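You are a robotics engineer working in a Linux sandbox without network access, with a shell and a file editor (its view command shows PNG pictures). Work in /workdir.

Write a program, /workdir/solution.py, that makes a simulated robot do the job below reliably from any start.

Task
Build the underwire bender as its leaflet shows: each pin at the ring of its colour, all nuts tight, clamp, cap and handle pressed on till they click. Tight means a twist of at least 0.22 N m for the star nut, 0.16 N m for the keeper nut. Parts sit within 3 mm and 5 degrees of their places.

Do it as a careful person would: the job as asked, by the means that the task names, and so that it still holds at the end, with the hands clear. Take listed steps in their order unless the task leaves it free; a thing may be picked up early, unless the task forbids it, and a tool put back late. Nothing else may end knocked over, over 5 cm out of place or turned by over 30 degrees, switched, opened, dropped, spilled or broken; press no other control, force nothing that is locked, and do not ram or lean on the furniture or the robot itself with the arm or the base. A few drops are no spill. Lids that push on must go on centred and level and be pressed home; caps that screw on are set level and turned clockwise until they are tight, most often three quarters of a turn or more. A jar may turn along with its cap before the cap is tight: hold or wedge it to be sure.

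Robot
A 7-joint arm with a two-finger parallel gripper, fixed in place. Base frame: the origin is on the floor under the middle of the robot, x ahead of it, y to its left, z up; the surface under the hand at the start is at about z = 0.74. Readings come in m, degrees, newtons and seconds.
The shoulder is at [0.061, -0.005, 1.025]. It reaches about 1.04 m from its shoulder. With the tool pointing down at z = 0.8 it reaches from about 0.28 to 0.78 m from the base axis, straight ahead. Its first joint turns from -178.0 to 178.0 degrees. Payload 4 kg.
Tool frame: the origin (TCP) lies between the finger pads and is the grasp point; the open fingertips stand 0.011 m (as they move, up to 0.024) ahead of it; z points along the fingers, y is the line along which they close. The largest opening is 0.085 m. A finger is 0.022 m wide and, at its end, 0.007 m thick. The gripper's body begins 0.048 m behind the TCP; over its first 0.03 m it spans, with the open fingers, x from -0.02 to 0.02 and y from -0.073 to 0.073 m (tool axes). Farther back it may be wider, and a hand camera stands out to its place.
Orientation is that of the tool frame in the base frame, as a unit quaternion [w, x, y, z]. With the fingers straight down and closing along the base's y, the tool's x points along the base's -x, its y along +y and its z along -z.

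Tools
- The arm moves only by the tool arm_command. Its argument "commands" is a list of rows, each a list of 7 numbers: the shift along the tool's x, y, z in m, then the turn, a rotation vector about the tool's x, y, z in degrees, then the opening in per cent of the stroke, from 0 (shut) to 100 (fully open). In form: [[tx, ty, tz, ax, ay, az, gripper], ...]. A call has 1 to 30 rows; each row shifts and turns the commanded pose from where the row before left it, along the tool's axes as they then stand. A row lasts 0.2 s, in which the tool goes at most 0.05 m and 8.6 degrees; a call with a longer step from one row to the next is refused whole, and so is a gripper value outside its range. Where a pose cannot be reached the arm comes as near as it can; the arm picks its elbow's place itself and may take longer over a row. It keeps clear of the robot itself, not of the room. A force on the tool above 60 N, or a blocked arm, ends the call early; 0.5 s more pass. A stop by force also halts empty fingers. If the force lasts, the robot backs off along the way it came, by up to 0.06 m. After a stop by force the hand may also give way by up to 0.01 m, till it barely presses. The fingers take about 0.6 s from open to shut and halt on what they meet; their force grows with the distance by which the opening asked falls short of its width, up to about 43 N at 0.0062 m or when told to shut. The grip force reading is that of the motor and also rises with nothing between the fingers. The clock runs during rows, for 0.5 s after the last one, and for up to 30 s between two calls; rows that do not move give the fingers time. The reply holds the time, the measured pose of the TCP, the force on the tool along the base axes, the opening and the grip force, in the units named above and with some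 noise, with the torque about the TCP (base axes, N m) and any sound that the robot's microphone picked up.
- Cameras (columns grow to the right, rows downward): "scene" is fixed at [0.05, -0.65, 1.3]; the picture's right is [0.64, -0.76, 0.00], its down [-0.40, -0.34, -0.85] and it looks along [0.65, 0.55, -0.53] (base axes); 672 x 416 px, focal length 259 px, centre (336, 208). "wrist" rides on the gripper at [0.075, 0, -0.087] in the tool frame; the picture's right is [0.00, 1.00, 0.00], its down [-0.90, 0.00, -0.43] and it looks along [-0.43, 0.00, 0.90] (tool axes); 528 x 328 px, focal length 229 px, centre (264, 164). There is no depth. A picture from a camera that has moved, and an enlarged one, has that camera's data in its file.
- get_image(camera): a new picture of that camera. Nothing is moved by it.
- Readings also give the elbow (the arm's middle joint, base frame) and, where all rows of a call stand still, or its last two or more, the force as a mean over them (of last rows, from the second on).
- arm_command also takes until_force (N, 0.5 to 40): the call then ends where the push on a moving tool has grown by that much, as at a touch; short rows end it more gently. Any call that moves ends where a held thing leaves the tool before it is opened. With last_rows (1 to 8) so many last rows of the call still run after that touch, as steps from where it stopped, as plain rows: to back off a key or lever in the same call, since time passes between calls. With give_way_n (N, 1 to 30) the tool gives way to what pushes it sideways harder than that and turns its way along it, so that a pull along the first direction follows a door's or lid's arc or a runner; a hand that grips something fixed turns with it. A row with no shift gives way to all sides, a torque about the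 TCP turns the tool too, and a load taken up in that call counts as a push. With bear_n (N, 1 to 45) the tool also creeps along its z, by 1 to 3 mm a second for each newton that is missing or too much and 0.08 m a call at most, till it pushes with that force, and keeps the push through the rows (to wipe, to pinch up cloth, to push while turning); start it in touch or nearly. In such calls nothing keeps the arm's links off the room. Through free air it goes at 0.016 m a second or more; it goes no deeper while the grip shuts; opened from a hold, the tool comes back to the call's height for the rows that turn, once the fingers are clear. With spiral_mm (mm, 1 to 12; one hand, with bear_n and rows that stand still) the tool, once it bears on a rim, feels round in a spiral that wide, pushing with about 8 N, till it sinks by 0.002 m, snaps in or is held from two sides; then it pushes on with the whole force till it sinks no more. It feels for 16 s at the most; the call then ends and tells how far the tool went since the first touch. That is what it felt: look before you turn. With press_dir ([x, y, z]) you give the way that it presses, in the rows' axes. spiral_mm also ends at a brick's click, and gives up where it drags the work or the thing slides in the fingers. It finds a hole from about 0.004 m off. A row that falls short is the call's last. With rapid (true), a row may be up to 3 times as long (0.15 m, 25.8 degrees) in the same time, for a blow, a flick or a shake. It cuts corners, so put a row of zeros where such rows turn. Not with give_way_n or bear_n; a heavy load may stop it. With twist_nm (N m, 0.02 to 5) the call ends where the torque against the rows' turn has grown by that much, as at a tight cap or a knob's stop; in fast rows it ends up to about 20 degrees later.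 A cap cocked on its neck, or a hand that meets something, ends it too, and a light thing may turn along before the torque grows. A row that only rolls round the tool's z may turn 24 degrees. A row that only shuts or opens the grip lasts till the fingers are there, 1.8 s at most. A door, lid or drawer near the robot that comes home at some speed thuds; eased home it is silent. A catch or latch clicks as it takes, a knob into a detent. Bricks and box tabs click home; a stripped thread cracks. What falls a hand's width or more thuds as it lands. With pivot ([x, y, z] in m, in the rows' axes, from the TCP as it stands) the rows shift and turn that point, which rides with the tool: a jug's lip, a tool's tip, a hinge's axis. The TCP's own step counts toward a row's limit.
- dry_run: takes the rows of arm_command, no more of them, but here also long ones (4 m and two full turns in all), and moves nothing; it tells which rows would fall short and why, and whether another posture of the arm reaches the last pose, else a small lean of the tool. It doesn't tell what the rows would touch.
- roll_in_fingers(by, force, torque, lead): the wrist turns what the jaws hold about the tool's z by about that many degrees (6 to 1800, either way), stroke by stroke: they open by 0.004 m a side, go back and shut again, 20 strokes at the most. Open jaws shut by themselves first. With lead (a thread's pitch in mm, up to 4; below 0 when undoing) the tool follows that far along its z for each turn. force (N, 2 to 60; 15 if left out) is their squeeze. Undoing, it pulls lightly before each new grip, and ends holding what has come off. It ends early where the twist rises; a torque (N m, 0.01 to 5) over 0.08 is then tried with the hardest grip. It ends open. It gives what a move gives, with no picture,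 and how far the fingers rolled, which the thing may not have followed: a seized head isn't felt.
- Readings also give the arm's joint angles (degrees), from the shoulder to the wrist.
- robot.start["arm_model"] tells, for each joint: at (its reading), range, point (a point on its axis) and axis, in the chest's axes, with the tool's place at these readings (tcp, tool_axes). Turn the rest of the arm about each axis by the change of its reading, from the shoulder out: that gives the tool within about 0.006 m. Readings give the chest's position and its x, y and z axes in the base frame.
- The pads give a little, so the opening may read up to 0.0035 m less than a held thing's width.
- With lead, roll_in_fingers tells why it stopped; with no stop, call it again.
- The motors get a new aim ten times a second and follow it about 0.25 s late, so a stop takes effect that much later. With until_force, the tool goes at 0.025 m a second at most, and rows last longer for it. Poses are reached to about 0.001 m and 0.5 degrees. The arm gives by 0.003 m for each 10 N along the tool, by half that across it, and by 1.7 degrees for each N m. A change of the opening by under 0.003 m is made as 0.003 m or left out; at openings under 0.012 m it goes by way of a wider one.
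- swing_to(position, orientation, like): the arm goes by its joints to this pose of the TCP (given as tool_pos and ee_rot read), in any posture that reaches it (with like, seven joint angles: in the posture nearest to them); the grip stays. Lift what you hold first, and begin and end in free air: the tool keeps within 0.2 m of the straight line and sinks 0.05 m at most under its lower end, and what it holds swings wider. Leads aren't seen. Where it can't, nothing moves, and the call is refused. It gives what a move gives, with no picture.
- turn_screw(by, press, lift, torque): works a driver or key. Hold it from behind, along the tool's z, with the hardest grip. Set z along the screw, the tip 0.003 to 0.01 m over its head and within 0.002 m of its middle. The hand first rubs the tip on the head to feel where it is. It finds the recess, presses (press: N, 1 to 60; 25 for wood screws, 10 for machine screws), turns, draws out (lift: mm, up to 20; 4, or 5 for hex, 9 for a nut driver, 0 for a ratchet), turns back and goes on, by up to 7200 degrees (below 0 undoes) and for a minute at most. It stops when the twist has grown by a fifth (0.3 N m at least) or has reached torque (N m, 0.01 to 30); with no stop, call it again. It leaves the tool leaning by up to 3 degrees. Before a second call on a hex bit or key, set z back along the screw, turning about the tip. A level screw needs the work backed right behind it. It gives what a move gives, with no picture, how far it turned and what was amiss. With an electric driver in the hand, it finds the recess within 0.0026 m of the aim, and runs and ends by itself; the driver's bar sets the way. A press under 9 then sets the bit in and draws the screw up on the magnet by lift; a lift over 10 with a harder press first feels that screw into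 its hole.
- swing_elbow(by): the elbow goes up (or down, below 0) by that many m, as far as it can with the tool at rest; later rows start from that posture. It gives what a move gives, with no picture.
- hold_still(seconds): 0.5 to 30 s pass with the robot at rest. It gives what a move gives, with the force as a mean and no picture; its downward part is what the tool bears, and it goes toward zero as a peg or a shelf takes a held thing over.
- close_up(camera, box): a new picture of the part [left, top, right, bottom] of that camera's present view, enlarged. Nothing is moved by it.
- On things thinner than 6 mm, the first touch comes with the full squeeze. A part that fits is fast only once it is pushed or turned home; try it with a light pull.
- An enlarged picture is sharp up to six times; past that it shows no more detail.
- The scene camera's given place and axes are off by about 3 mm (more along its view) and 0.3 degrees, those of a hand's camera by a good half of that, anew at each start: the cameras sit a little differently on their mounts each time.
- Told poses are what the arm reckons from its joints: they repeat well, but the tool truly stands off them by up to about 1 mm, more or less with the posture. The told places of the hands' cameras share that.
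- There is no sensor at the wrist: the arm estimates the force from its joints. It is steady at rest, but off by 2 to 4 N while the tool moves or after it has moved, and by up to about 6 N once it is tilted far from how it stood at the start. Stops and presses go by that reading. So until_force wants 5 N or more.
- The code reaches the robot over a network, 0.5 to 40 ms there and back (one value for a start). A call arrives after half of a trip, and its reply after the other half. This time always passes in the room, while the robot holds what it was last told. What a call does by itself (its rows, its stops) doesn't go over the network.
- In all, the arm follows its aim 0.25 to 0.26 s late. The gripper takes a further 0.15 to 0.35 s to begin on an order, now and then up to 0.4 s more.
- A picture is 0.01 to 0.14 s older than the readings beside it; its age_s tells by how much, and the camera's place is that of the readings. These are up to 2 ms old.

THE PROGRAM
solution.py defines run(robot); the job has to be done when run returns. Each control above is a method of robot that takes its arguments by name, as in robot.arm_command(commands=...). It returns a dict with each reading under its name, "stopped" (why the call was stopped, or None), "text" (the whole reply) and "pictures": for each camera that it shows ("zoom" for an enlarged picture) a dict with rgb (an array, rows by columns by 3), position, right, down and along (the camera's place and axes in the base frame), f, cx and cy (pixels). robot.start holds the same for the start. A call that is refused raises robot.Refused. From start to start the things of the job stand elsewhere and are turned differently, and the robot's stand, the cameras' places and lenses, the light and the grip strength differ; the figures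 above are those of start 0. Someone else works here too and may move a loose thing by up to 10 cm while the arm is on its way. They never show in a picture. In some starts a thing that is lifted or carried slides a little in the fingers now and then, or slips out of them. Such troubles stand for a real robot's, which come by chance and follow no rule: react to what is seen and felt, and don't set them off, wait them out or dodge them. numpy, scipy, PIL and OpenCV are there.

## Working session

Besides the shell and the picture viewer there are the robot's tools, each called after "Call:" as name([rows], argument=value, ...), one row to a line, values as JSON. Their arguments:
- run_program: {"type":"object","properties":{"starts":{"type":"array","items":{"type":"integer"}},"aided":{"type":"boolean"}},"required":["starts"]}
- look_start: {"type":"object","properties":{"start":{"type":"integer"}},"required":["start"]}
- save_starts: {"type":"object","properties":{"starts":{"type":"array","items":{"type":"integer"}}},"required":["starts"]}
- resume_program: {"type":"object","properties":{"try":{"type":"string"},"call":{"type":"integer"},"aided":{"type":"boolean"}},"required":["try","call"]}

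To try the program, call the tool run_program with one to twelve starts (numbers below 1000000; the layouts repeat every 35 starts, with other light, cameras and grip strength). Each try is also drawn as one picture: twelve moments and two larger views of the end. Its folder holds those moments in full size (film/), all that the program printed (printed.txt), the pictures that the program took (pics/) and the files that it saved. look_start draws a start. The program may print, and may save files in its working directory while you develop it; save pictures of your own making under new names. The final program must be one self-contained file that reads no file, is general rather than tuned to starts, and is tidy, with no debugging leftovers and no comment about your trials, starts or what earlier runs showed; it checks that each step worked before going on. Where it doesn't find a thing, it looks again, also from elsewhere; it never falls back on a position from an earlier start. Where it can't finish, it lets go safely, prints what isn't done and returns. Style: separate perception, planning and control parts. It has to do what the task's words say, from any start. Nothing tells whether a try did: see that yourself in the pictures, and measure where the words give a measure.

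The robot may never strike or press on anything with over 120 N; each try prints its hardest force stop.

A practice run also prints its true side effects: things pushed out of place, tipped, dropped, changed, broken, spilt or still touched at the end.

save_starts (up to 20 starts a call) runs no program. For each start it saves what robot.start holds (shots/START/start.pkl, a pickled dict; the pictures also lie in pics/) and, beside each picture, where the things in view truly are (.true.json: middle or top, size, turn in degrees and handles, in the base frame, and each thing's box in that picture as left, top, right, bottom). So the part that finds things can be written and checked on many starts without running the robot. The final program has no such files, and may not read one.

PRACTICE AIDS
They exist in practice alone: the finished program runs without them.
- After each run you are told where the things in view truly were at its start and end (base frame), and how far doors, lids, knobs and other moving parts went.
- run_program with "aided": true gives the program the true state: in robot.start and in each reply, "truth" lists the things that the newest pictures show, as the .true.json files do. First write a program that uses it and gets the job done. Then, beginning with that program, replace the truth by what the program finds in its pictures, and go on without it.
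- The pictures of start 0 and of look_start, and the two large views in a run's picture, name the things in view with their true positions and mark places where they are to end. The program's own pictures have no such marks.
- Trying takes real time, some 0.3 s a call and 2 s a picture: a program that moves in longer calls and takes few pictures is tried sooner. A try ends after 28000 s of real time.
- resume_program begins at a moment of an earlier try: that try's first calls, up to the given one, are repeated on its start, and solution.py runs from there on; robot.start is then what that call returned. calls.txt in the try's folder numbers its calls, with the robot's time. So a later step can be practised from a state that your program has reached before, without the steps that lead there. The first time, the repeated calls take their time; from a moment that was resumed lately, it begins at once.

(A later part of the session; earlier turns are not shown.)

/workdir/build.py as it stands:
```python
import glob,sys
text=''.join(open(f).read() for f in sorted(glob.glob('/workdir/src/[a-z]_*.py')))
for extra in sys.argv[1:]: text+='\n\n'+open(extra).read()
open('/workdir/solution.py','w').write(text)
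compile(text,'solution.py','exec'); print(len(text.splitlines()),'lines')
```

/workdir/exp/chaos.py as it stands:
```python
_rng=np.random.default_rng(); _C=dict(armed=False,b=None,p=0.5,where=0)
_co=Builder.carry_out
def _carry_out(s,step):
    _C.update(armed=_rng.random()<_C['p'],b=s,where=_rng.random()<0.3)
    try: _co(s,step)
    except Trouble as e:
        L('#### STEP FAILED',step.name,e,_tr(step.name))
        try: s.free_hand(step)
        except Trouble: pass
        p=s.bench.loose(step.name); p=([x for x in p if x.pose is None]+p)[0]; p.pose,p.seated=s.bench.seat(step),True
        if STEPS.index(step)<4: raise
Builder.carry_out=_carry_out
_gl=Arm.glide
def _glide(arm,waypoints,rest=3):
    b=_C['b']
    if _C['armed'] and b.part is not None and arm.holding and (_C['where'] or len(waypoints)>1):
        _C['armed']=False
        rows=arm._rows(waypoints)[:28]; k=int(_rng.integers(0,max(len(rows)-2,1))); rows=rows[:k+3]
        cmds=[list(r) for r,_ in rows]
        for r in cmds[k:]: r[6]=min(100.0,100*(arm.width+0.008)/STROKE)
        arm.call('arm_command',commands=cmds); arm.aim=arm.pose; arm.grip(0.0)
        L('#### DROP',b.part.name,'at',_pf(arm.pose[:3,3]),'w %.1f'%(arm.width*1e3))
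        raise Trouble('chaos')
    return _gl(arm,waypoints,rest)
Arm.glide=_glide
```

```bash
cd /workdir && python3 build.py exp/log.py exp/chaos.py
```

```text
2386 lines
```

Call:
run_program(starts=[110,111,113,114,115,118,120,124], aided=true)

```text
start 110: the program ran to its end; ended at 2348 s after 820 calls; force stops 0; side effects: none; picture: runs/031_start110/film.png
truly, at the start (base frame, m): thrust washer middle [0.367, 0.558, 0.744], turned 127.0 degrees; bending arm middle [0.547, 0.357, 0.757], turned -1.0 degrees; black lock pin middle [0.534, 0.025, 0.766], turned -33.0 degrees; green stop pin middle [0.559, -0.047, 0.78], turned -90.0 degrees; red stop pin middle [0.603, -0.047, 0.78], turned -90.0 degrees; wire former middle [0.684, 0.483, 0.751], turned -64.0 degrees; bending roller middle [0.371, 0.314, 0.747], turned 158.0 degrees; guide roller middle [0.352, -0.035, 0.747], turned 62.0 degrees; guide roller middle [0.395, 0.11, 0.747], turned -143.0 degrees; guide roller middle [0.702, -0.231, 0.747], turned 9.0 degrees; keeper plate middle [0.398, -0.133, 0.744], turned 143.0 degrees; star nut middle [0.45, 0.415, 0.749], turned -63.0 degrees; wire clamp middle [0.417, 0.465, 0.748], turned 132.0 degrees; roller cap middle [0.501, 0.544, 0.746], turned -7.0 degrees; arm handle middle [0.554, -0.135, 0.752], turned -146.0 degrees; keeper nut middle [0.498, -0.108, 0.749], turned -4.0 degrees
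truly, at the end (base frame, m): bending arm middle [0.52, 0.078, 0.781], turned -89.0 degrees; black lock pin middle [0.52, 0.044, 0.772], turned 16.0 degrees; green stop pin middle [0.593, 0.114, 0.762], turned -69.0 degrees; red stop pin middle [0.587, 0.18, 0.762], turned -59.0 degrees; wire former middle [0.519, 0.129, 0.785], turned -90.0 degrees; bending roller middle [0.52, 0.079, 0.781], turned -152.0 degrees; guide roller middle [0.48, 0.215, 0.78], turned 42.0 degrees; guide roller middle [0.48, 0.265, 0.78], turned -139.0 degrees; keeper plate middle [0.467, 0.24, 0.791], turned -90.0 degrees; star nut middle [0.519, 0.141, 0.805], turned -115.0 degrees; wire clamp middle [0.483, 0.147, 0.793], turned 52.0 degrees; roller cap middle [0.52, 0.078, 0.796], turned -17.0 degrees; arm handle middle [0.521, 0.01, 0.805], turned -175.0 degrees; keeper nut middle [0.48, 0.265, 0.804], turned 62.0 degrees; keeper nut middle [0.48, 0.215, 0.804], turned 163.0 degrees; underwire bender leaflet middle [0.758, 0.122, 0.873], turned -89.0 degrees
thrust washer: chaos; trying again
bending roller: chaos; trying again
arm handle: chaos; trying again
guide roller: chaos; trying again
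keeper plate: chaos; trying again
keeper nut: chaos; trying again
keeper nut: chaos; trying again
red stop pin: chaos; trying again
The bender is built.

start 111: the program ran to its end; ended at 3068 s after 1083 calls; force stops 0; side effects: none; picture: runs/031_start111/film.png
truly, at the start (base frame, m): thrust washer middle [0.469, 0.161, 0.744], turned -36.0 degrees; bending arm middle [0.534, 0.374, 0.757], turned 8.0 degrees; black lock pin middle [0.613, 0.045, 0.766], turned 32.0 degrees; green stop pin middle [0.659, 0.003, 0.78], turned -90.0 degrees; red stop pin middle [0.703, 0.003, 0.78], turned -90.0 degrees; wire former middle [0.788, 0.512, 0.751], turned -119.0 degrees; bending roller middle [0.611, 0.505, 0.747], turned 165.0 degrees; guide roller middle [0.685, -0.11, 0.747], turned -63.0 degrees; guide roller middle [0.513, -0.045, 0.747], turned -99.0 degrees; keeper plate middle [0.574, -0.139, 0.744], turned -91.0 degrees; star nut middle [0.55, 0.445, 0.749], turned 59.0 degrees; arm handle middle [0.856, -0.099, 0.752], turned -23.0 degrees; keeper nut middle [0.47, 0.046, 0.749], turned 136.0 degrees; keeper nut middle [0.631, -0.104, 0.749], turned 39.0 degrees
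truly, at the end (base frame, m): bending arm middle [0.619, 0.128, 0.781], turned -90.0 degrees; black lock pin middle [0.619, 0.094, 0.771], turned 50.0 degrees; green stop pin middle [0.692, 0.164, 0.762], turned -78.0 degrees; red stop pin middle [0.686, 0.23, 0.762], turned -70.0 degrees; wire former middle [0.619, 0.18, 0.785], turned -90.0 degrees; bending roller middle [0.619, 0.128, 0.781], turned 33.0 degrees; guide roller middle [0.579, 0.265, 0.78], turned 2.0 degrees; guide roller middle [0.554, 0.29, 0.78], turned 97.0 degrees; guide roller middle [0.58, 0.316, 0.78], turned -49.0 degrees; keeper plate middle [0.567, 0.29, 0.791], turned -90.0 degrees; star nut middle [0.619, 0.191, 0.805], turned 67.0 degrees; wire clamp middle [0.583, 0.197, 0.793], turned 159.0 degrees; roller cap middle [0.619, 0.128, 0.796], turned 24.0 degrees; arm handle middle [0.496, 0.393, 0.752], turned 46.0 degrees; keeper nut middle [0.58, 0.315, 0.804], turned 175.0 degrees; keeper nut middle [0.58, 0.265, 0.804], turned -16.0 degrees
thrust washer: chaos; trying again
bending arm: chaos; trying again
star nut: chaos; trying again
bending roller: chaos; trying again
arm handle: it is not where it was seen; trying again
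arm handle: chaos; trying again
roller cap: chaos; trying again
guide roller: chaos; trying again
guide roller: a free move fell short (it lags); trying again
keeper plate: chaos; trying again
keeper nut: chaos; trying again
green stop pin: chaos; trying again
The bender is built.

start 113: the program ran to its end; ended at 3275 s after 979 calls; force stops 0; side effects: none; picture: runs/031_start113/film.png
truly, at the start (base frame, m): thrust washer middle [0.738, 0.244, 0.744], turned -65.0 degrees; bending arm middle [0.463, 0.261, 0.757], turned 63.0 degrees; black lock pin middle [0.532, -0.078, 0.766], turned 130.0 degrees; green stop pin middle [0.659, -0.097, 0.78], turned -90.0 degrees; red stop pin middle [0.703, -0.097, 0.78], turned -90.0 degrees; wire former middle [0.812, 0.439, 0.751], turned 64.0 degrees; bending roller middle [0.571, 0.326, 0.747], turned -144.0 degrees; guide roller middle [0.571, -0.069, 0.747], turned 86.0 degrees; guide roller middle [0.564, -0.291, 0.747], turned 145.0 degrees; guide roller middle [0.784, -0.167, 0.747], turned 133.0 degrees; keeper plate middle [0.509, -0.211, 0.744], turned 82.0 degrees; star nut middle [0.64, 0.331, 0.749], turned -79.0 degrees; wire clamp middle [0.513, 0.466, 0.748], turned 49.0 degrees; roller cap middle [0.671, 0.475, 0.746], turned -131.0 degrees; arm handle middle [0.708, -0.161, 0.752], turned 23.0 degrees; keeper nut middle [0.655, -0.154, 0.749], turned 42.0 degrees
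truly, at the end (base frame, m): bending arm middle [0.62, 0.028, 0.781], turned -89.0 degrees; black lock pin middle [0.62, -0.006, 0.772], turned 101.0 degrees; green stop pin middle [0.693, 0.064, 0.762], turned -70.0 degrees; red stop pin middle [0.687, 0.13, 0.762], turned 88.0 degrees; wire former middle [0.619, 0.079, 0.785], turned -90.0 degrees; bending roller middle [0.62, 0.028, 0.781], turned -85.0 degrees; guide roller middle [0.554, 0.19, 0.78], turned -105.0 degrees; guide roller middle [0.58, 0.215, 0.78], turned -144.0 degrees; guide roller middle [0.58, 0.165, 0.78], turned 144.0 degrees; keeper plate middle [0.567, 0.191, 0.791], turned -90.0 degrees; star nut middle [0.619, 0.091, 0.805], turned -125.0 degrees; wire clamp middle [0.583, 0.097, 0.793], turned 116.0 degrees; roller cap middle [0.62, 0.028, 0.796], turned -131.0 degrees; arm handle middle [0.621, -0.04, 0.805], turned -148.0 degrees; keeper nut middle [0.58, 0.215, 0.804], turned 142.0 degrees; keeper nut middle [0.635, -0.044, 0.751], turned 169.0 degrees
thrust washer: chaos; trying again
black lock pin: chaos; trying again
wire clamp: chaos; trying again
keeper nut: chaos; trying again
keeper nut: it is not where it was seen; trying again
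keeper nut: it is not where it was seen; trying again
keeper nut: it is not where it was seen; trying again
keeper nut: it is not where it was seen; trying again
keeper nut: it is not where it was seen; trying again
keeper nut: it is not where it was seen; trying again
keeper nut: it is not where it was seen; trying again
keeper nut: it is not where it was seen; trying again
keeper nut: it is not where it was seen; trying again
keeper nut: it is not where it was seen; trying again
keeper nut: it is not where it was seen; trying again
keeper nut: it is not where it was seen; trying again
keeper nut: it is not where it was seen; trying again
keeper nut: it is not where it was seen; trying again
keeper nut: it is not where it was seen; trying again
red stop pin: chaos; trying again
The bender is built.

start 114: the program ran to its end; ended at 2874 s after 992 calls; force stops 0; side effects: none; picture: runs/031_start114/film.png
truly, at the start (base frame, m): thrust washer middle [0.384, -0.048, 0.744], turned -67.0 degrees; bending arm middle [0.49, 0.301, 0.757], turned -177.0 degrees; black lock pin middle [0.475, -0.057, 0.766], turned -162.0 degrees; green stop pin middle [0.559, -0.097, 0.78], turned -90.0 degrees; red stop pin middle [0.603, -0.097, 0.78], turned -90.0 degrees; wire former middle [0.667, 0.433, 0.751], turned -28.0 degrees; bending roller middle [0.391, 0.18, 0.747], turned 127.0 degrees; guide roller middle [0.393, 0.1, 0.747], turned -12.0 degrees; guide roller middle [0.39, -0.288, 0.747], turned 96.0 degrees; guide roller middle [0.481, -0.209, 0.747], turned -45.0 degrees; keeper plate middle [0.398, -0.155, 0.744], turned 45.0 degrees; star nut middle [0.568, 0.453, 0.749], turned 166.0 degrees; wire clamp middle [0.446, 0.47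, 0.748], turned -93.0 degrees; roller cap middle [0.505, 0.422, 0.746], turned -121.0 degrees; arm handle middle [0.598, -0.184, 0.752], turned -143.0 degrees; keeper nut middle [0.525, -0.152, 0.749], turned -51.0 degrees
truly, at the end (base frame, m): bending arm middle [0.519, 0.028, 0.781], turned -90.0 degrees; black lock pin middle [0.519, -0.006, 0.771], turned 159.0 degrees; green stop pin middle [0.592, 0.065, 0.762], turned -67.0 degrees; red stop pin middle [0.587, 0.13, 0.762], turned -125.0 degrees; wire former middle [0.519, 0.08, 0.785], turned -90.0 degrees; bending roller middle [0.519, 0.029, 0.781], turned -172.0 degrees; guide roller middle [0.48, 0.165, 0.78], turned 171.0 degrees; guide roller middle [0.48, 0.215, 0.78], turned 25.0 degrees; keeper plate middle [0.467, 0.191, 0.791], turned -90.0 degrees; star nut middle [0.519, 0.091, 0.805], turned 115.0 degrees; wire clamp middle [0.483, 0.097, 0.793], turned -173.0 degrees; roller cap middle [0.519, 0.028, 0.796], turned 157.0 degrees; arm handle middle [0.519, -0.04, 0.805], turned 85.0 degrees; keeper nut middle [0.48, 0.165, 0.804], turned 170.0 degrees; keeper nut middle [0.48, 0.215, 0.804], turned -31.0 degrees; underwire bender leaflet middle [0.772, 0.072, 0.873], turned -92.0 degrees
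thrust washer: chaos; trying again
thrust washer: the fingers cannot get at it; trying again
bending arm: chaos; trying again
arm handle: chaos; trying again
roller cap: chaos; trying again
guide roller: chaos; trying again
guide roller: chaos; trying again
guide roller: chaos; trying again
keeper nut: chaos; trying again
keeper nut: chaos; trying again
red stop pin: chaos; trying again
red stop pin: it cannot be set down as it is held; trying again
green stop pin: chaos; trying again
The bender is built.

start 115: the program ran to its end; ended at 2718 s after 899 calls; force stops 0; side effects: none; picture: runs/031_start115/film.png
truly, at the start (base frame, m): thrust washer middle [0.524, 0.306, 0.744], turned 52.0 degrees; bending arm middle [0.666, 0.318, 0.757], turned -4.0 degrees; black lock pin middle [0.633, -0.056, 0.766], turned 120.0 degrees; green stop pin middle [0.709, -0.047, 0.78], turned -90.0 degrees; red stop pin middle [0.753, -0.047, 0.78], turned -90.0 degrees; wire former middle [0.844, 0.463, 0.751], turned 25.0 degrees; bending roller middle [0.565, 0.402, 0.747], turned -26.0 degrees; guide roller middle [0.605, -0.001, 0.747], turned 87.0 degrees; guide roller middle [0.55, 0.128, 0.747], turned -171.0 degrees; guide roller middle [0.539, 0.004, 0.747], turned -127.0 degrees; keeper plate middle [0.764, -0.121, 0.744], turned 106.0 degrees; star nut middle [0.636, 0.396, 0.749], turned -143.0 degrees; wire clamp middle [0.491, 0.383, 0.748], turned 50.0 degrees; roller cap middle [0.709, 0.512, 0.746], turned 52.0 degrees; arm handle middle [0.857, -0.158, 0.752], turned -134.0 degrees; keeper nut middle [0.572, -0.045, 0.749], turned -111.0 degrees
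truly, at the end (base frame, m): bending arm middle [0.669, 0.078, 0.781], turned -90.0 degrees; black lock pin middle [0.669, 0.044, 0.771], turned -180.0 degrees; green stop pin middle [0.742, 0.114, 0.762], turned -68.0 degrees; red stop pin middle [0.736, 0.18, 0.762], turned -70.0 degrees; wire former middle [0.669, 0.129, 0.785], turned -89.0 degrees; bending roller middle [0.67, 0.078, 0.781], turned 122.0 degrees; guide roller middle [0.63, 0.215, 0.78], turned 151.0 degrees; guide roller middle [0.63, 0.265, 0.78], turned -140.0 degrees; guide roller middle [0.604, 0.24, 0.78], turned -107.0 degrees; keeper plate middle [0.617, 0.241, 0.791], turned -90.0 degrees; star nut middle [0.669, 0.141, 0.805], turned 171.0 degrees; wire clamp middle [0.633, 0.146, 0.793], turned -20.0 degrees; roller cap middle [0.669, 0.078, 0.796], turned -132.0 degrees; arm handle middle [0.67, 0.01, 0.805], turned -98.0 degrees; keeper nut middle [0.63, 0.265, 0.804], turned -60.0 degrees; keeper nut middle [0.63, 0.215, 0.804], turned -122.0 degrees
wire former: chaos; trying again
bending roller: chaos; trying again
wire clamp: chaos; trying again
roller cap: chaos; trying again
guide roller: chaos; trying again
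keeper plate: chaos; trying again
keeper nut: chaos; trying again
keeper nut: chaos; trying again
keeper nut: a free move fell short (stopped in row 9: the held thing left the tool; the commanded pose is now the measured one); trying again
red stop pin: chaos; trying again
green stop pin: chaos; trying again
The bender is built.

start 118: the program ran to its end; ended at 3806 s after 1140 calls; force stops 0; side effects: none; picture: runs/031_start118/film.png
truly, at the start (base frame, m): thrust washer middle [0.386, 0.256, 0.744], turned -57.0 degrees; bending arm middle [0.546, 0.321, 0.757], turned -12.0 degrees; black lock pin middle [0.398, 0.041, 0.766], turned 148.0 degrees; green stop pin middle [0.559, -0.047, 0.78], turned -90.0 degrees; red stop pin middle [0.603, -0.047, 0.78], turned -90.0 degrees; wire former middle [0.601, 0.43, 0.751], turned 78.0 degrees; bending roller middle [0.402, 0.478, 0.747], turned -165.0 degrees; guide roller middle [0.657, 0.217, 0.747], turned 7.0 degrees; guide roller middle [0.329, 0.168, 0.747], turned -97.0 degrees; guide roller middle [0.36, -0.088, 0.747], turned -104.0 degrees; keeper plate middle [0.421, -0.119, 0.744], turned -91.0 degrees; star nut middle [0.414, 0.39, 0.749], turned 32.0 degrees; wire clamp middle [0.386, 0.325, 0.748], turned -176.0 degrees; roller cap middle [0.492, 0.434, 0.746], turned -37.0 degrees; arm handle middle [0.665, -0.146, 0.752], turned 104.0 degrees; keeper nut middle [0.538, -0.106, 0.749], turned -65.0 degrees
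truly, at the end (base frame, m): thrust washer middle [0.519, 0.141, 0.76], turned -146.0 degrees; bending arm middle [0.52, 0.078, 0.781], turned -90.0 degrees; black lock pin middle [0.519, 0.044, 0.771], turned -170.0 degrees; green stop pin middle [0.592, 0.114, 0.762], turned -13.0 degrees; red stop pin middle [0.587, 0.18, 0.762], turned 112.0 degrees; wire former middle [0.519, 0.13, 0.785], turned -90.0 degrees; bending roller middle [0.52, 0.079, 0.781], turned -104.0 degrees; guide roller middle [0.454, 0.24, 0.78], turned -38.0 degrees; guide roller middle [0.48, 0.265, 0.78], turned -88.0 degrees; guide roller middle [0.48, 0.215, 0.78], turned -114.0 degrees; keeper plate middle [0.472, 0.06, 0.76], turned -94.0 degrees; star nut middle [0.519, 0.141, 0.805], turned -28.0 degrees; wire clamp middle [0.483, 0.148, 0.793], turned -65.0 degrees; roller cap middle [0.52, 0.078, 0.796], turned -47.0 degrees; arm handle middle [0.52, 0.01, 0.805], turned -148.0 degrees; keeper nut middle [0.48, 0.265, 0.804], turned -21.0 degrees
thrust washer: chaos; trying again
wire former: chaos; trying again
bending roller: chaos; trying again
wire clamp: chaos; trying again
guide roller: chaos; trying again
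guide roller: chaos; trying again
keeper plate: chaos; trying again
keeper plate: the fingers cannot get at it; trying again
keeper plate: the fingers cannot get at it; trying again
keeper plate: the fingers cannot get at it; trying again
keeper plate: the fingers cannot get at it; trying again
keeper plate: the fingers cannot get at it; trying again
keeper plate: the fingers cannot get at it; trying again
keeper plate: the fingers cannot get at it; trying again
keeper plate: the fingers cannot get at it; trying again
keeper plate: the fingers cannot get at it; trying again
keeper plate: the fingers cannot get at it; trying again
keeper plate: the fingers cannot get at it; trying again
keeper plate: the fingers cannot get at it; trying again
keeper plate: the fingers cannot get at it; trying again
keeper plate: the fingers cannot get at it; trying again
keeper plate: the fingers cannot get at it; trying again
keeper nut: chaos; trying again
red stop pin: chaos; trying again
green stop pin: chaos; trying again
The bender is built.

start 120: the program ran to its end; ended at 2534 s after 844 calls; force stops 0; side effects: none; picture: runs/031_start120/film.png
truly, at the start (base frame, m): thrust washer middle [0.364, 0.507, 0.744], turned 133.0 degrees; bending arm middle [0.501, 0.381, 0.757], turned 13.0 degrees; black lock pin middle [0.464, 0.018, 0.766], turned 116.0 degrees; green stop pin middle [0.559, 0.003, 0.78], turned -90.0 degrees; red stop pin middle [0.603, 0.003, 0.78], turned -90.0 degrees; wire former middle [0.668, 0.469, 0.751], turned -90.0 degrees; bending roller middle [0.367, 0.277, 0.747], turned -14.0 degrees; guide roller middle [0.402, -0.179, 0.747], turned 46.0 degrees; guide roller middle [0.361, 0.104, 0.747], turned 40.0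 degrees; guide roller middle [0.359, 0.183, 0.747], turned -43.0 degrees; keeper plate middle [0.73, -0.13, 0.744], turned -162.0 degrees; star nut middle [0.497, 0.523, 0.749], turned 107.0 degrees; wire clamp middle [0.377, 0.362, 0.748], turned -19.0 degrees; roller cap middle [0.448, 0.5, 0.746], turned 86.0 degrees; arm handle middle [0.622, -0.061, 0.752], turned 51.0 degrees; keeper nut middle [0.52, -0.092, 0.749], turned -53.0 degrees
truly, at the end (base frame, m): bending arm middle [0.519, 0.128, 0.781], turned -90.0 degrees; black lock pin middle [0.519, 0.094, 0.771], turned 171.0 degrees; green stop pin middle [0.593, 0.164, 0.762], turned -59.0 degrees; red stop pin middle [0.587, 0.23, 0.762], turned 79.0 degrees; wire former middle [0.519, 0.18, 0.785], turned -91.0 degrees; bending roller middle [0.52, 0.128, 0.781], turned -114.0 degrees; guide roller middle [0.454, 0.29, 0.78], turned -22.0 degrees; guide roller middle [0.48, 0.265, 0.78], turned -10.0 degrees; guide roller middle [0.48, 0.315, 0.78], turned -33.0 degrees; keeper plate middle [0.467, 0.29, 0.791], turned -90.0 degrees; star nut middle [0.519, 0.191, 0.805], turned 52.0 degrees; wire clamp middle [0.483, 0.198, 0.793], turned -99.0 degrees; roller cap middle [0.519, 0.128, 0.796], turned 76.0 degrees; arm handle middle [0.519, 0.06, 0.805], turned 112.0 degrees; keeper nut middle [0.48, 0.315, 0.804], turned 16.0 degrees; keeper nut middle [0.48, 0.265, 0.804], turned -66.0 degrees
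thrust washer: chaos; trying again
black lock pin: chaos; trying again
bending roller: chaos; trying again
arm handle: chaos; trying again
guide roller: chaos; trying again
guide roller: chaos; trying again
keeper nut: a free move fell short (stopped in row 8: the held thing left the tool; the commanded pose is now the measured one); trying again
red stop pin: chaos; trying again
green stop pin: chaos; trying again
The bender is built.

start 124: the program ran to its end; ended at 2517 s after 832 calls; force stops 0; side effects: none; picture: runs/031_start124/film.png
truly, at the start (base frame, m): thrust washer middle [0.524, 0.206, 0.744], turned 5.0 degrees; bending arm middle [0.791, 0.055, 0.757], turned -84.0 degrees; black lock pin middle [0.652, -0.143, 0.748], turned 174.0 degrees; green stop pin middle [0.709, -0.097, 0.78], turned -90.0 degrees; red stop pin middle [0.753, -0.097, 0.78], turned -90.0 degrees; wire former middle [0.758, 0.315, 0.751], turned -179.0 degrees; guide roller middle [0.583, -0.129, 0.747], turned 20.0 degrees; guide roller middle [0.627, -0.228, 0.747], turned 40.0 degrees; guide roller middle [0.749, -0.152, 0.747], turned -162.0 degrees; keeper plate middle [0.529, 0.043, 0.744], turned -162.0 degrees; star nut middle [0.628, 0.332, 0.749], turned 139.0 degrees; arm handle middle [0.873, -0.231, 0.752], turned -52.0 degrees; keeper nut middle [0.603, -0.05, 0.749], turned -73.0 degrees; keeper nut middle [0.73, -0.232, 0.749], turned 176.0 degrees; yellow lead middle [0.616, -0.375, 0.743]; yellow plug middle [0.725, -0.325, 0.747], turned -90.0 degrees
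truly, at the end (base frame, m): bending arm middle [0.669, 0.028, 0.781], turned -90.0 degrees; black lock pin middle [0.669, -0.006, 0.771], turned 175.0 degrees; green stop pin middle [0.742, 0.064, 0.762], turned -67.0 degrees; red stop pin middle [0.736, 0.13, 0.762], turned 157.0 degrees; wire former middle [0.669, 0.079, 0.785], turned -90.0 degrees; bending roller middle [0.669, 0.028, 0.781], turned -18.0 degrees; guide roller middle [0.63, 0.215, 0.78], turned 70.0 degrees; keeper plate middle [0.617, 0.19, 0.791], turned -90.0 degrees; star nut middle [0.669, 0.091, 0.805], turned 96.0 degrees; wire clamp middle [0.633, 0.097, 0.793], turned -139.0 degrees; roller cap middle [0.669, 0.028, 0.796], turned -9.0 degrees; arm handle middle [0.669, -0.04, 0.805], turned 178.0 degrees; keeper nut middle [0.63, 0.215, 0.804], turned -86.0 degrees; keeper nut middle [0.63, 0.165, 0.804], turned -141.0 degrees; underwire bender leaflet middle [0.934, 0.108, 0.873], turned -89.0 degrees; yellow plug middle [0.725, -0.325, 0.747], turned -90.0 degrees
thrust washer: chaos; trying again
black lock pin: chaos; trying again
bending roller: chaos; trying again
wire clamp: chaos; trying again
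roller cap: chaos; trying again
guide roller: chaos; trying again
guide roller: chaos; trying again
keeper nut: chaos; trying again
red stop pin: chaos; trying again
green stop pin: chaos; trying again
The bender is built.
```

```bash
cd /workdir && ls runs | tail -30 && wc -l src/*.py && cat lg && cat exp/chaos.py && cat exp/log.py
```

```text
028_start60
028_start61
028_start62
028_start63
028_start64
028_start65
028_start66
028_start67
029_start70
029_start71
029_start77
029_start86
030_start100
030_start101
030_start102
030_start103
030_start104
030_start95
030_start96
030_start97
030_start98
030_start99
031_start110
031_start111
031_start113
031_start114
031_start115
031_start118
031_start120
031_start124
   256 src/a_head.py
   210 src/b_kit.py
   304 src/c_vision.py
   435 src/d_scene.py
    67 src/e_plan.py
   364 src/f_grasp.py
   191 src/g_control.py
   432 src/h_job.py
  2259 total
#!/bin/bash
grep -v "   view\|! get_image\|! close_up\|! swing_elbow" runs/$1/log.txt | cut -c1-${2:-230}
_rng=np.random.default_rng(); _C=dict(armed=False,b=None,p=0.5,where=0)
_co=Builder.carry_out
def _carry_out(s,step):
    _C.update(armed=_rng.random()<_C['p'],b=s,where=_rng.random()<0.3)
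    try: _co(s,step)
    except Trouble as e:
        L('#### STEP FAILED',step.name,e,_tr(step.name))
        try: s.free_hand(step)
        except Trouble: pass
        p=s.bench.loose(step.name); p=([x for x in p if x.pose is None]+p)[0]; p.pose,p.seated=s.bench.seat(step),True
        if STEPS.index(step)<4: raise
Builder.carry_out=_carry_out
_gl=Arm.glide
def _glide(arm,waypoints,rest=3):
    b=_C['b']
    if _C['armed'] and b.part is not None and arm.holding and (_C['where'] or len(waypoints)>1):
        _C['armed']=False
        rows=arm._rows(waypoints)[:28]; k=int(_rng.integers(0,max(len(rows)-2,1))); rows=rows[:k+3]
        cmds=[list(r) for r,_ in rows]
        for r in cmds[k:]: r[6]=min(100.0,100*(arm.width+0.008)/STROKE)
        arm.call('arm_command',commands=cmds); arm.aim=arm.pose; arm.grip(0.0)
        L('#### DROP',b.part.name,'at',_pf(arm.pose[:3,3]),'w %.1f'%(arm.width*1e3))
        raise Trouble('chaos')
    return _gl(arm,waypoints,rest)
Arm.glide=_glide
import pickle as _pickle, time as _time, functools as _ft, traceback as _tb, resource as _res
np.set_printoptions(precision=2, suppress=True, linewidth=200)
_S=dict(count=0,tag='',time=0,truth=None,bench=None,calls=0)
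_f=open('log.txt','a')
def L(*a): print('%6.1f c%d'%(_S['time'],_S['calls']),*a,file=_f,flush=True)
_print=print
def print(*a,**k):
    _print(*a,**k)
    if not k: L('>>>',*a)
def _pf(p):
    b=_S['bench']; return np.round(carry(inverse(b.plate),p)*1e3,1) if b else p
def _tr(name,near=None):
    t=_S['truth'] or []; t=t['things'] if isinstance(t,dict) else t
    t=[x for x in t if x['name']==name]
    if near is not None: t=sorted(t,key=lambda x:np.linalg.norm(x['centre']-near))[:1]
    return [(_pf(np.array(x['centre'])).tolist(),x['tilt'],x['yaw']) for x in t]
def wrap(cls,name,after=None,before=None):
    get=(lambda: globals()[name]) if cls is None else (lambda: getattr(cls,name)); old=get()
    def new(*a,**k):
        if before: before(*a,**k)
        r=old(*a,**k)
        if after: after(r,*a,**k)
        return r
    globals().__setitem__(name,new) if cls is None else setattr(cls,name,new)
def _called(r,arm,control,**k):
    _S['calls']+=1; _S['time']=r.get('time',_S['time']); arm.reply=r
    if r.get('pictures'): arm._picture=list(r['pictures'].values())[0]; _S['truth']=r.get('truth')
    odd={x:r[x] for x in r if x not in ('mean force','stopped','text','time','tool_pos','ee_rot','force','moment','grip_width','grasp_force','joint angles','elbow','truth','pictures','chest position','chest axes',"joints allow a turn about the tool's z of")}
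    st=r.get('stopped')
    if st and 'changed by as much' in st: st=None
    odd={x:v for x,v in odd.items() if v!='' and not x.startswith('stopped in') and control!='swing_elbow'}
    if odd or st or control in('swing_to',) or 'spiral_mm' in k: L('    !',control,'spiral'*('spiral_mm' in k),st or '',odd or '','j',np.round(arm.joints),'w %.1f'%(arm.width*1e3),'z %.1f'%(arm.pose[2,3]*1e3),'F',arm.force)
wrap(Arm,'call',_called)
def _looked(view,self,*a,**k):
    _S['count']+=1
    pic=dict(self._picture); pic['rgb']=cv2.imencode('.png',np.asarray(pic['rgb'])[...,::-1])[1].tobytes()
    b=_S['bench']
    _pickle.dump(dict(picture=pic,tool=self.pose,opening=self.width,mount=self.mount,truth=_S['truth'],time=_S['time'],extra=_S.get('extra'),parts=b and [(p.name,p.pose,p.seated) for p in b.parts]),open('v%03d_%s.pkl'%(_S['count'],_S['tag'].replace(' ','_')),'wb'))
    if _S['tag'] in('survey','search'): L('   view',_S['count'],np.round(self.joints))
wrap(Arm,'look',_looked)
def tag(t,extra=None): _S['tag']=t; _S['extra']=extra
def _state(name,b=None):
    B=_S['bench']; _pickle.dump(dict(parts=[(p.name,p.pose,p.seated,p.last_seen) for p in B.parts],white=B.white,top=B.top,rings=B.rings,clutter=B.clutter,mistakes=B.mistakes,mount=_S['arm'].mount,aim=_S['arm'].aim,opening=_S['arm'].opening,calls=_S['calls'],count=_S['count']),open(f'state_{name}.pkl','wb'))
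def _inv(self):
    out=[p.name+(' MISSING' if p.pose is None else ' %s lean %.0f'%(_pf(p.middle),lean_of(p.pose))) for p in self.bench.parts[1:] if not p.seated]
    L('  inventory','; '.join(out),'clutter',len(self.bench.clutter),'cpu %.0f'%_time.process_time(),'MB',_res.getrusage(0).ru_maxrss//1000)
wrap(Scout,'_find_plate',lambda r,s:L('plate',r[:3,3],round(yaw_of(r))),lambda s:tag('plate'))
def _sv(s): _S['bench']=s.bench; _S['arm']=s.arm; tag('survey')
wrap(Scout,'survey',lambda r,s:(_inv(s),L('  mount',(s.arm.mount-MOUNT)[:3,3]*1e3,'rings',[STOP_HOLES.index(h) for h in s.bench.rings.values()])),_sv)
wrap(Scout,'search',lambda r,s,p:L('  found',p.name,p.pose is not None and (_pf(p.middle),round(lean_of(p.pose))),'true',_tr(p.name),'lost',[x.name for x in s.bench.parts if x.pose is None]),lambda s,p:(tag('search'),L('  search',p.name,p.last_seen is not None and _pf(p.last_seen)),_state('search%03d'%_S['count'])))
_R=[]
_ex=Scout.examine
_X=[]
wrap(Finder,'sightings',lambda r,f,*a,**k:_X.__setitem__(slice(None),[(x.score,f.bench.plausible(x),x) for x in r]) if f.close else None)
def _examine(s,p):
    before=_S['tag']; tag('exam '+p.name,p.pose); old=p.pose; _X.clear(); _state('exam%03d'%_S['count']); t0=_time.process_time()
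    try: _ex(s,p)
    finally:
        tag(before); m=carry(old,p.shape.middle)
        L('  examined',_S['count'],p.name,'guess',_pf(m),round(lean_of(old)),'->',['%.2f/%.2f %s %d'%(a,b,_pf(x.middle),lean_of(x.pose)) for a,b,x in sorted(_X,key=lambda t:-t[1])[:2]],'true',_tr(p.name,m),'cpu %.0f'%(_time.process_time()-t0))
Scout.examine=_examine
wrap(None,'rate',lambda r,views,white,name,*a,**k:_R.append(r) if len(views)==1 and _S['tag'][:3] in('pre','pos') else None)
_ins=Scout.inspect
def _inspect(s,part):
    tag('pre '+part.name,part.pose); _R.clear(); old=part.pose
    try: _ins(s,part)
    finally: L('  inspect',_S['count'],'%.2f/%d'%(max(r.score for r in _R),len(_R)),(max(_R,key=lambda r:r.score).pose-old)[:3,3]*1e3,'%.1f deg'%gap_between(max(_R,key=lambda r:r.score).pose,old)[1],'at',_pf(carry(old,part.shape.middle)),'true',_tr(part.name,carry(old,part.shape.middle)))
Scout.inspect=_inspect
wrap(Scout,'sight_hold',None,lambda s,p,h:tag('hand '+p.name,h))
wrap(None,'fit_hold',lambda r,v,sh,h:L('  hold',_S['count'],'%.2f'%r[1],(carry(r[0],sh.middle)-carry(h,sh.middle))*1e3,np.degrees(Rotation.from_matrix(r[0][:3,:3]@h[:3,:3].T).as_rotvec()),'w %.1f'%(v.opening*1e3)))
wrap(Scout,'sight_seat',lambda r,s,step,p,h:L('  seat',_S['count'],(r[1]-s.bench.seat(step))[:3,3]*1e3,'entry',(r[0]-r[1][:3,3])*1e3),lambda s,step,p,h:tag('wide '+p.name,h))
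wrap(Scout,'find_on_peg',lambda r,s,p,step:L('  on peg',_S['count'],r,' '.join('%.2f'%x.score for x in _R),r and (inverse(s.bench.seat(step))@p.pose)[:3,3]*1e3,r and 'yaw %.1f'%yaw_of(inverse(s.bench.seat(step))@p.pose),'true',_tr(p.name,s.bench.seat(step)[:3,3])),lambda s,p,step:(tag('post '+p.name),_R.clear()))
wrap(Builder,'carry_out',None,lambda s,step:(L('STEP',STEPS.index(step),step.name),_state('step%02d'%STEPS.index(step))))
wrap(Builder,'_choose',lambda r,s,step:L(' choose',r[0].name,_pf(r[0].middle),'direct' if r[2] else 'stage to %s lean %.0f'%(_pf(r[1].place[:3,3]),lean_of(r[1].place@r[1].hold)),'cost %.1f'%r[1].cost,np.round(tool_angles(r[1].pick)),np.round(tool_angles(r[1].place)),'pinch',r[1].pinch.width))
wrap(Builder,'_grasp',lambda r,s,p,m:L('  grasped w %.1f'%(s.arm.width*1e3),'j',np.round(s.arm.joints)))
wrap(Arm,'feel_down',lambda r,s,z,f:L('   down left %.1f'%(r*1e3),'touch' if s.stopped else '','F',s.force))
wrap(Builder,'_lower',lambda r,s,step,side:L('  lowered',r,(s.arm.pose-s.move.place)[:3,3]*1e3,'j',np.round(s.arm.joints)))
_pk=[0]
def _follow(r,s,*a,**k): _pk[0]=max(_pk[0],s.force[2])
wrap(Arm,'follow',_follow)
wrap(Arm,'push_till_click',lambda r,s,m:L('  pushed',r,'%.0f N'%_pk[0]),lambda s,m:_pk.__setitem__(0,0))
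_tw=[]
wrap(Arm,'_twist_after',lambda r,s,d:_tw.append(r))
wrap(Arm,'wring',lambda r,s,a,b:L('  wring',r,'idle',np.array(_tw[:3]),np.array(_tw[3:])-np.mean(_tw[:3])),lambda s,a,b:_tw.clear())
wrap(Builder,'_tighten',lambda r,s,step:L('  tighten',r,(s.arm.pose-s.move.place)[:3,3]*1e3))
_run=run
def run(robot):
    try: _run(robot)
    except Exception: L(_tb.format_exc()[-900:]); _print("CRASH")
    finally: L('END cpu %.0f'%_time.process_time(),'MB',_res.getrusage(0).ru_maxrss//1000)
def _guard(cls,name):
    old=getattr(cls,name)
    def new(*a,**k):
        try: return old(*a,**k)
        except Trouble: raise
        except Exception: L('#### EXC',_tb.format_exc()[-700:]); raise
    setattr(cls,name,new)
for _c,_n in((Builder,'_attempt'),(Builder,'free_hand'),(Scout,'survey')): _guard(_c,_n)
```

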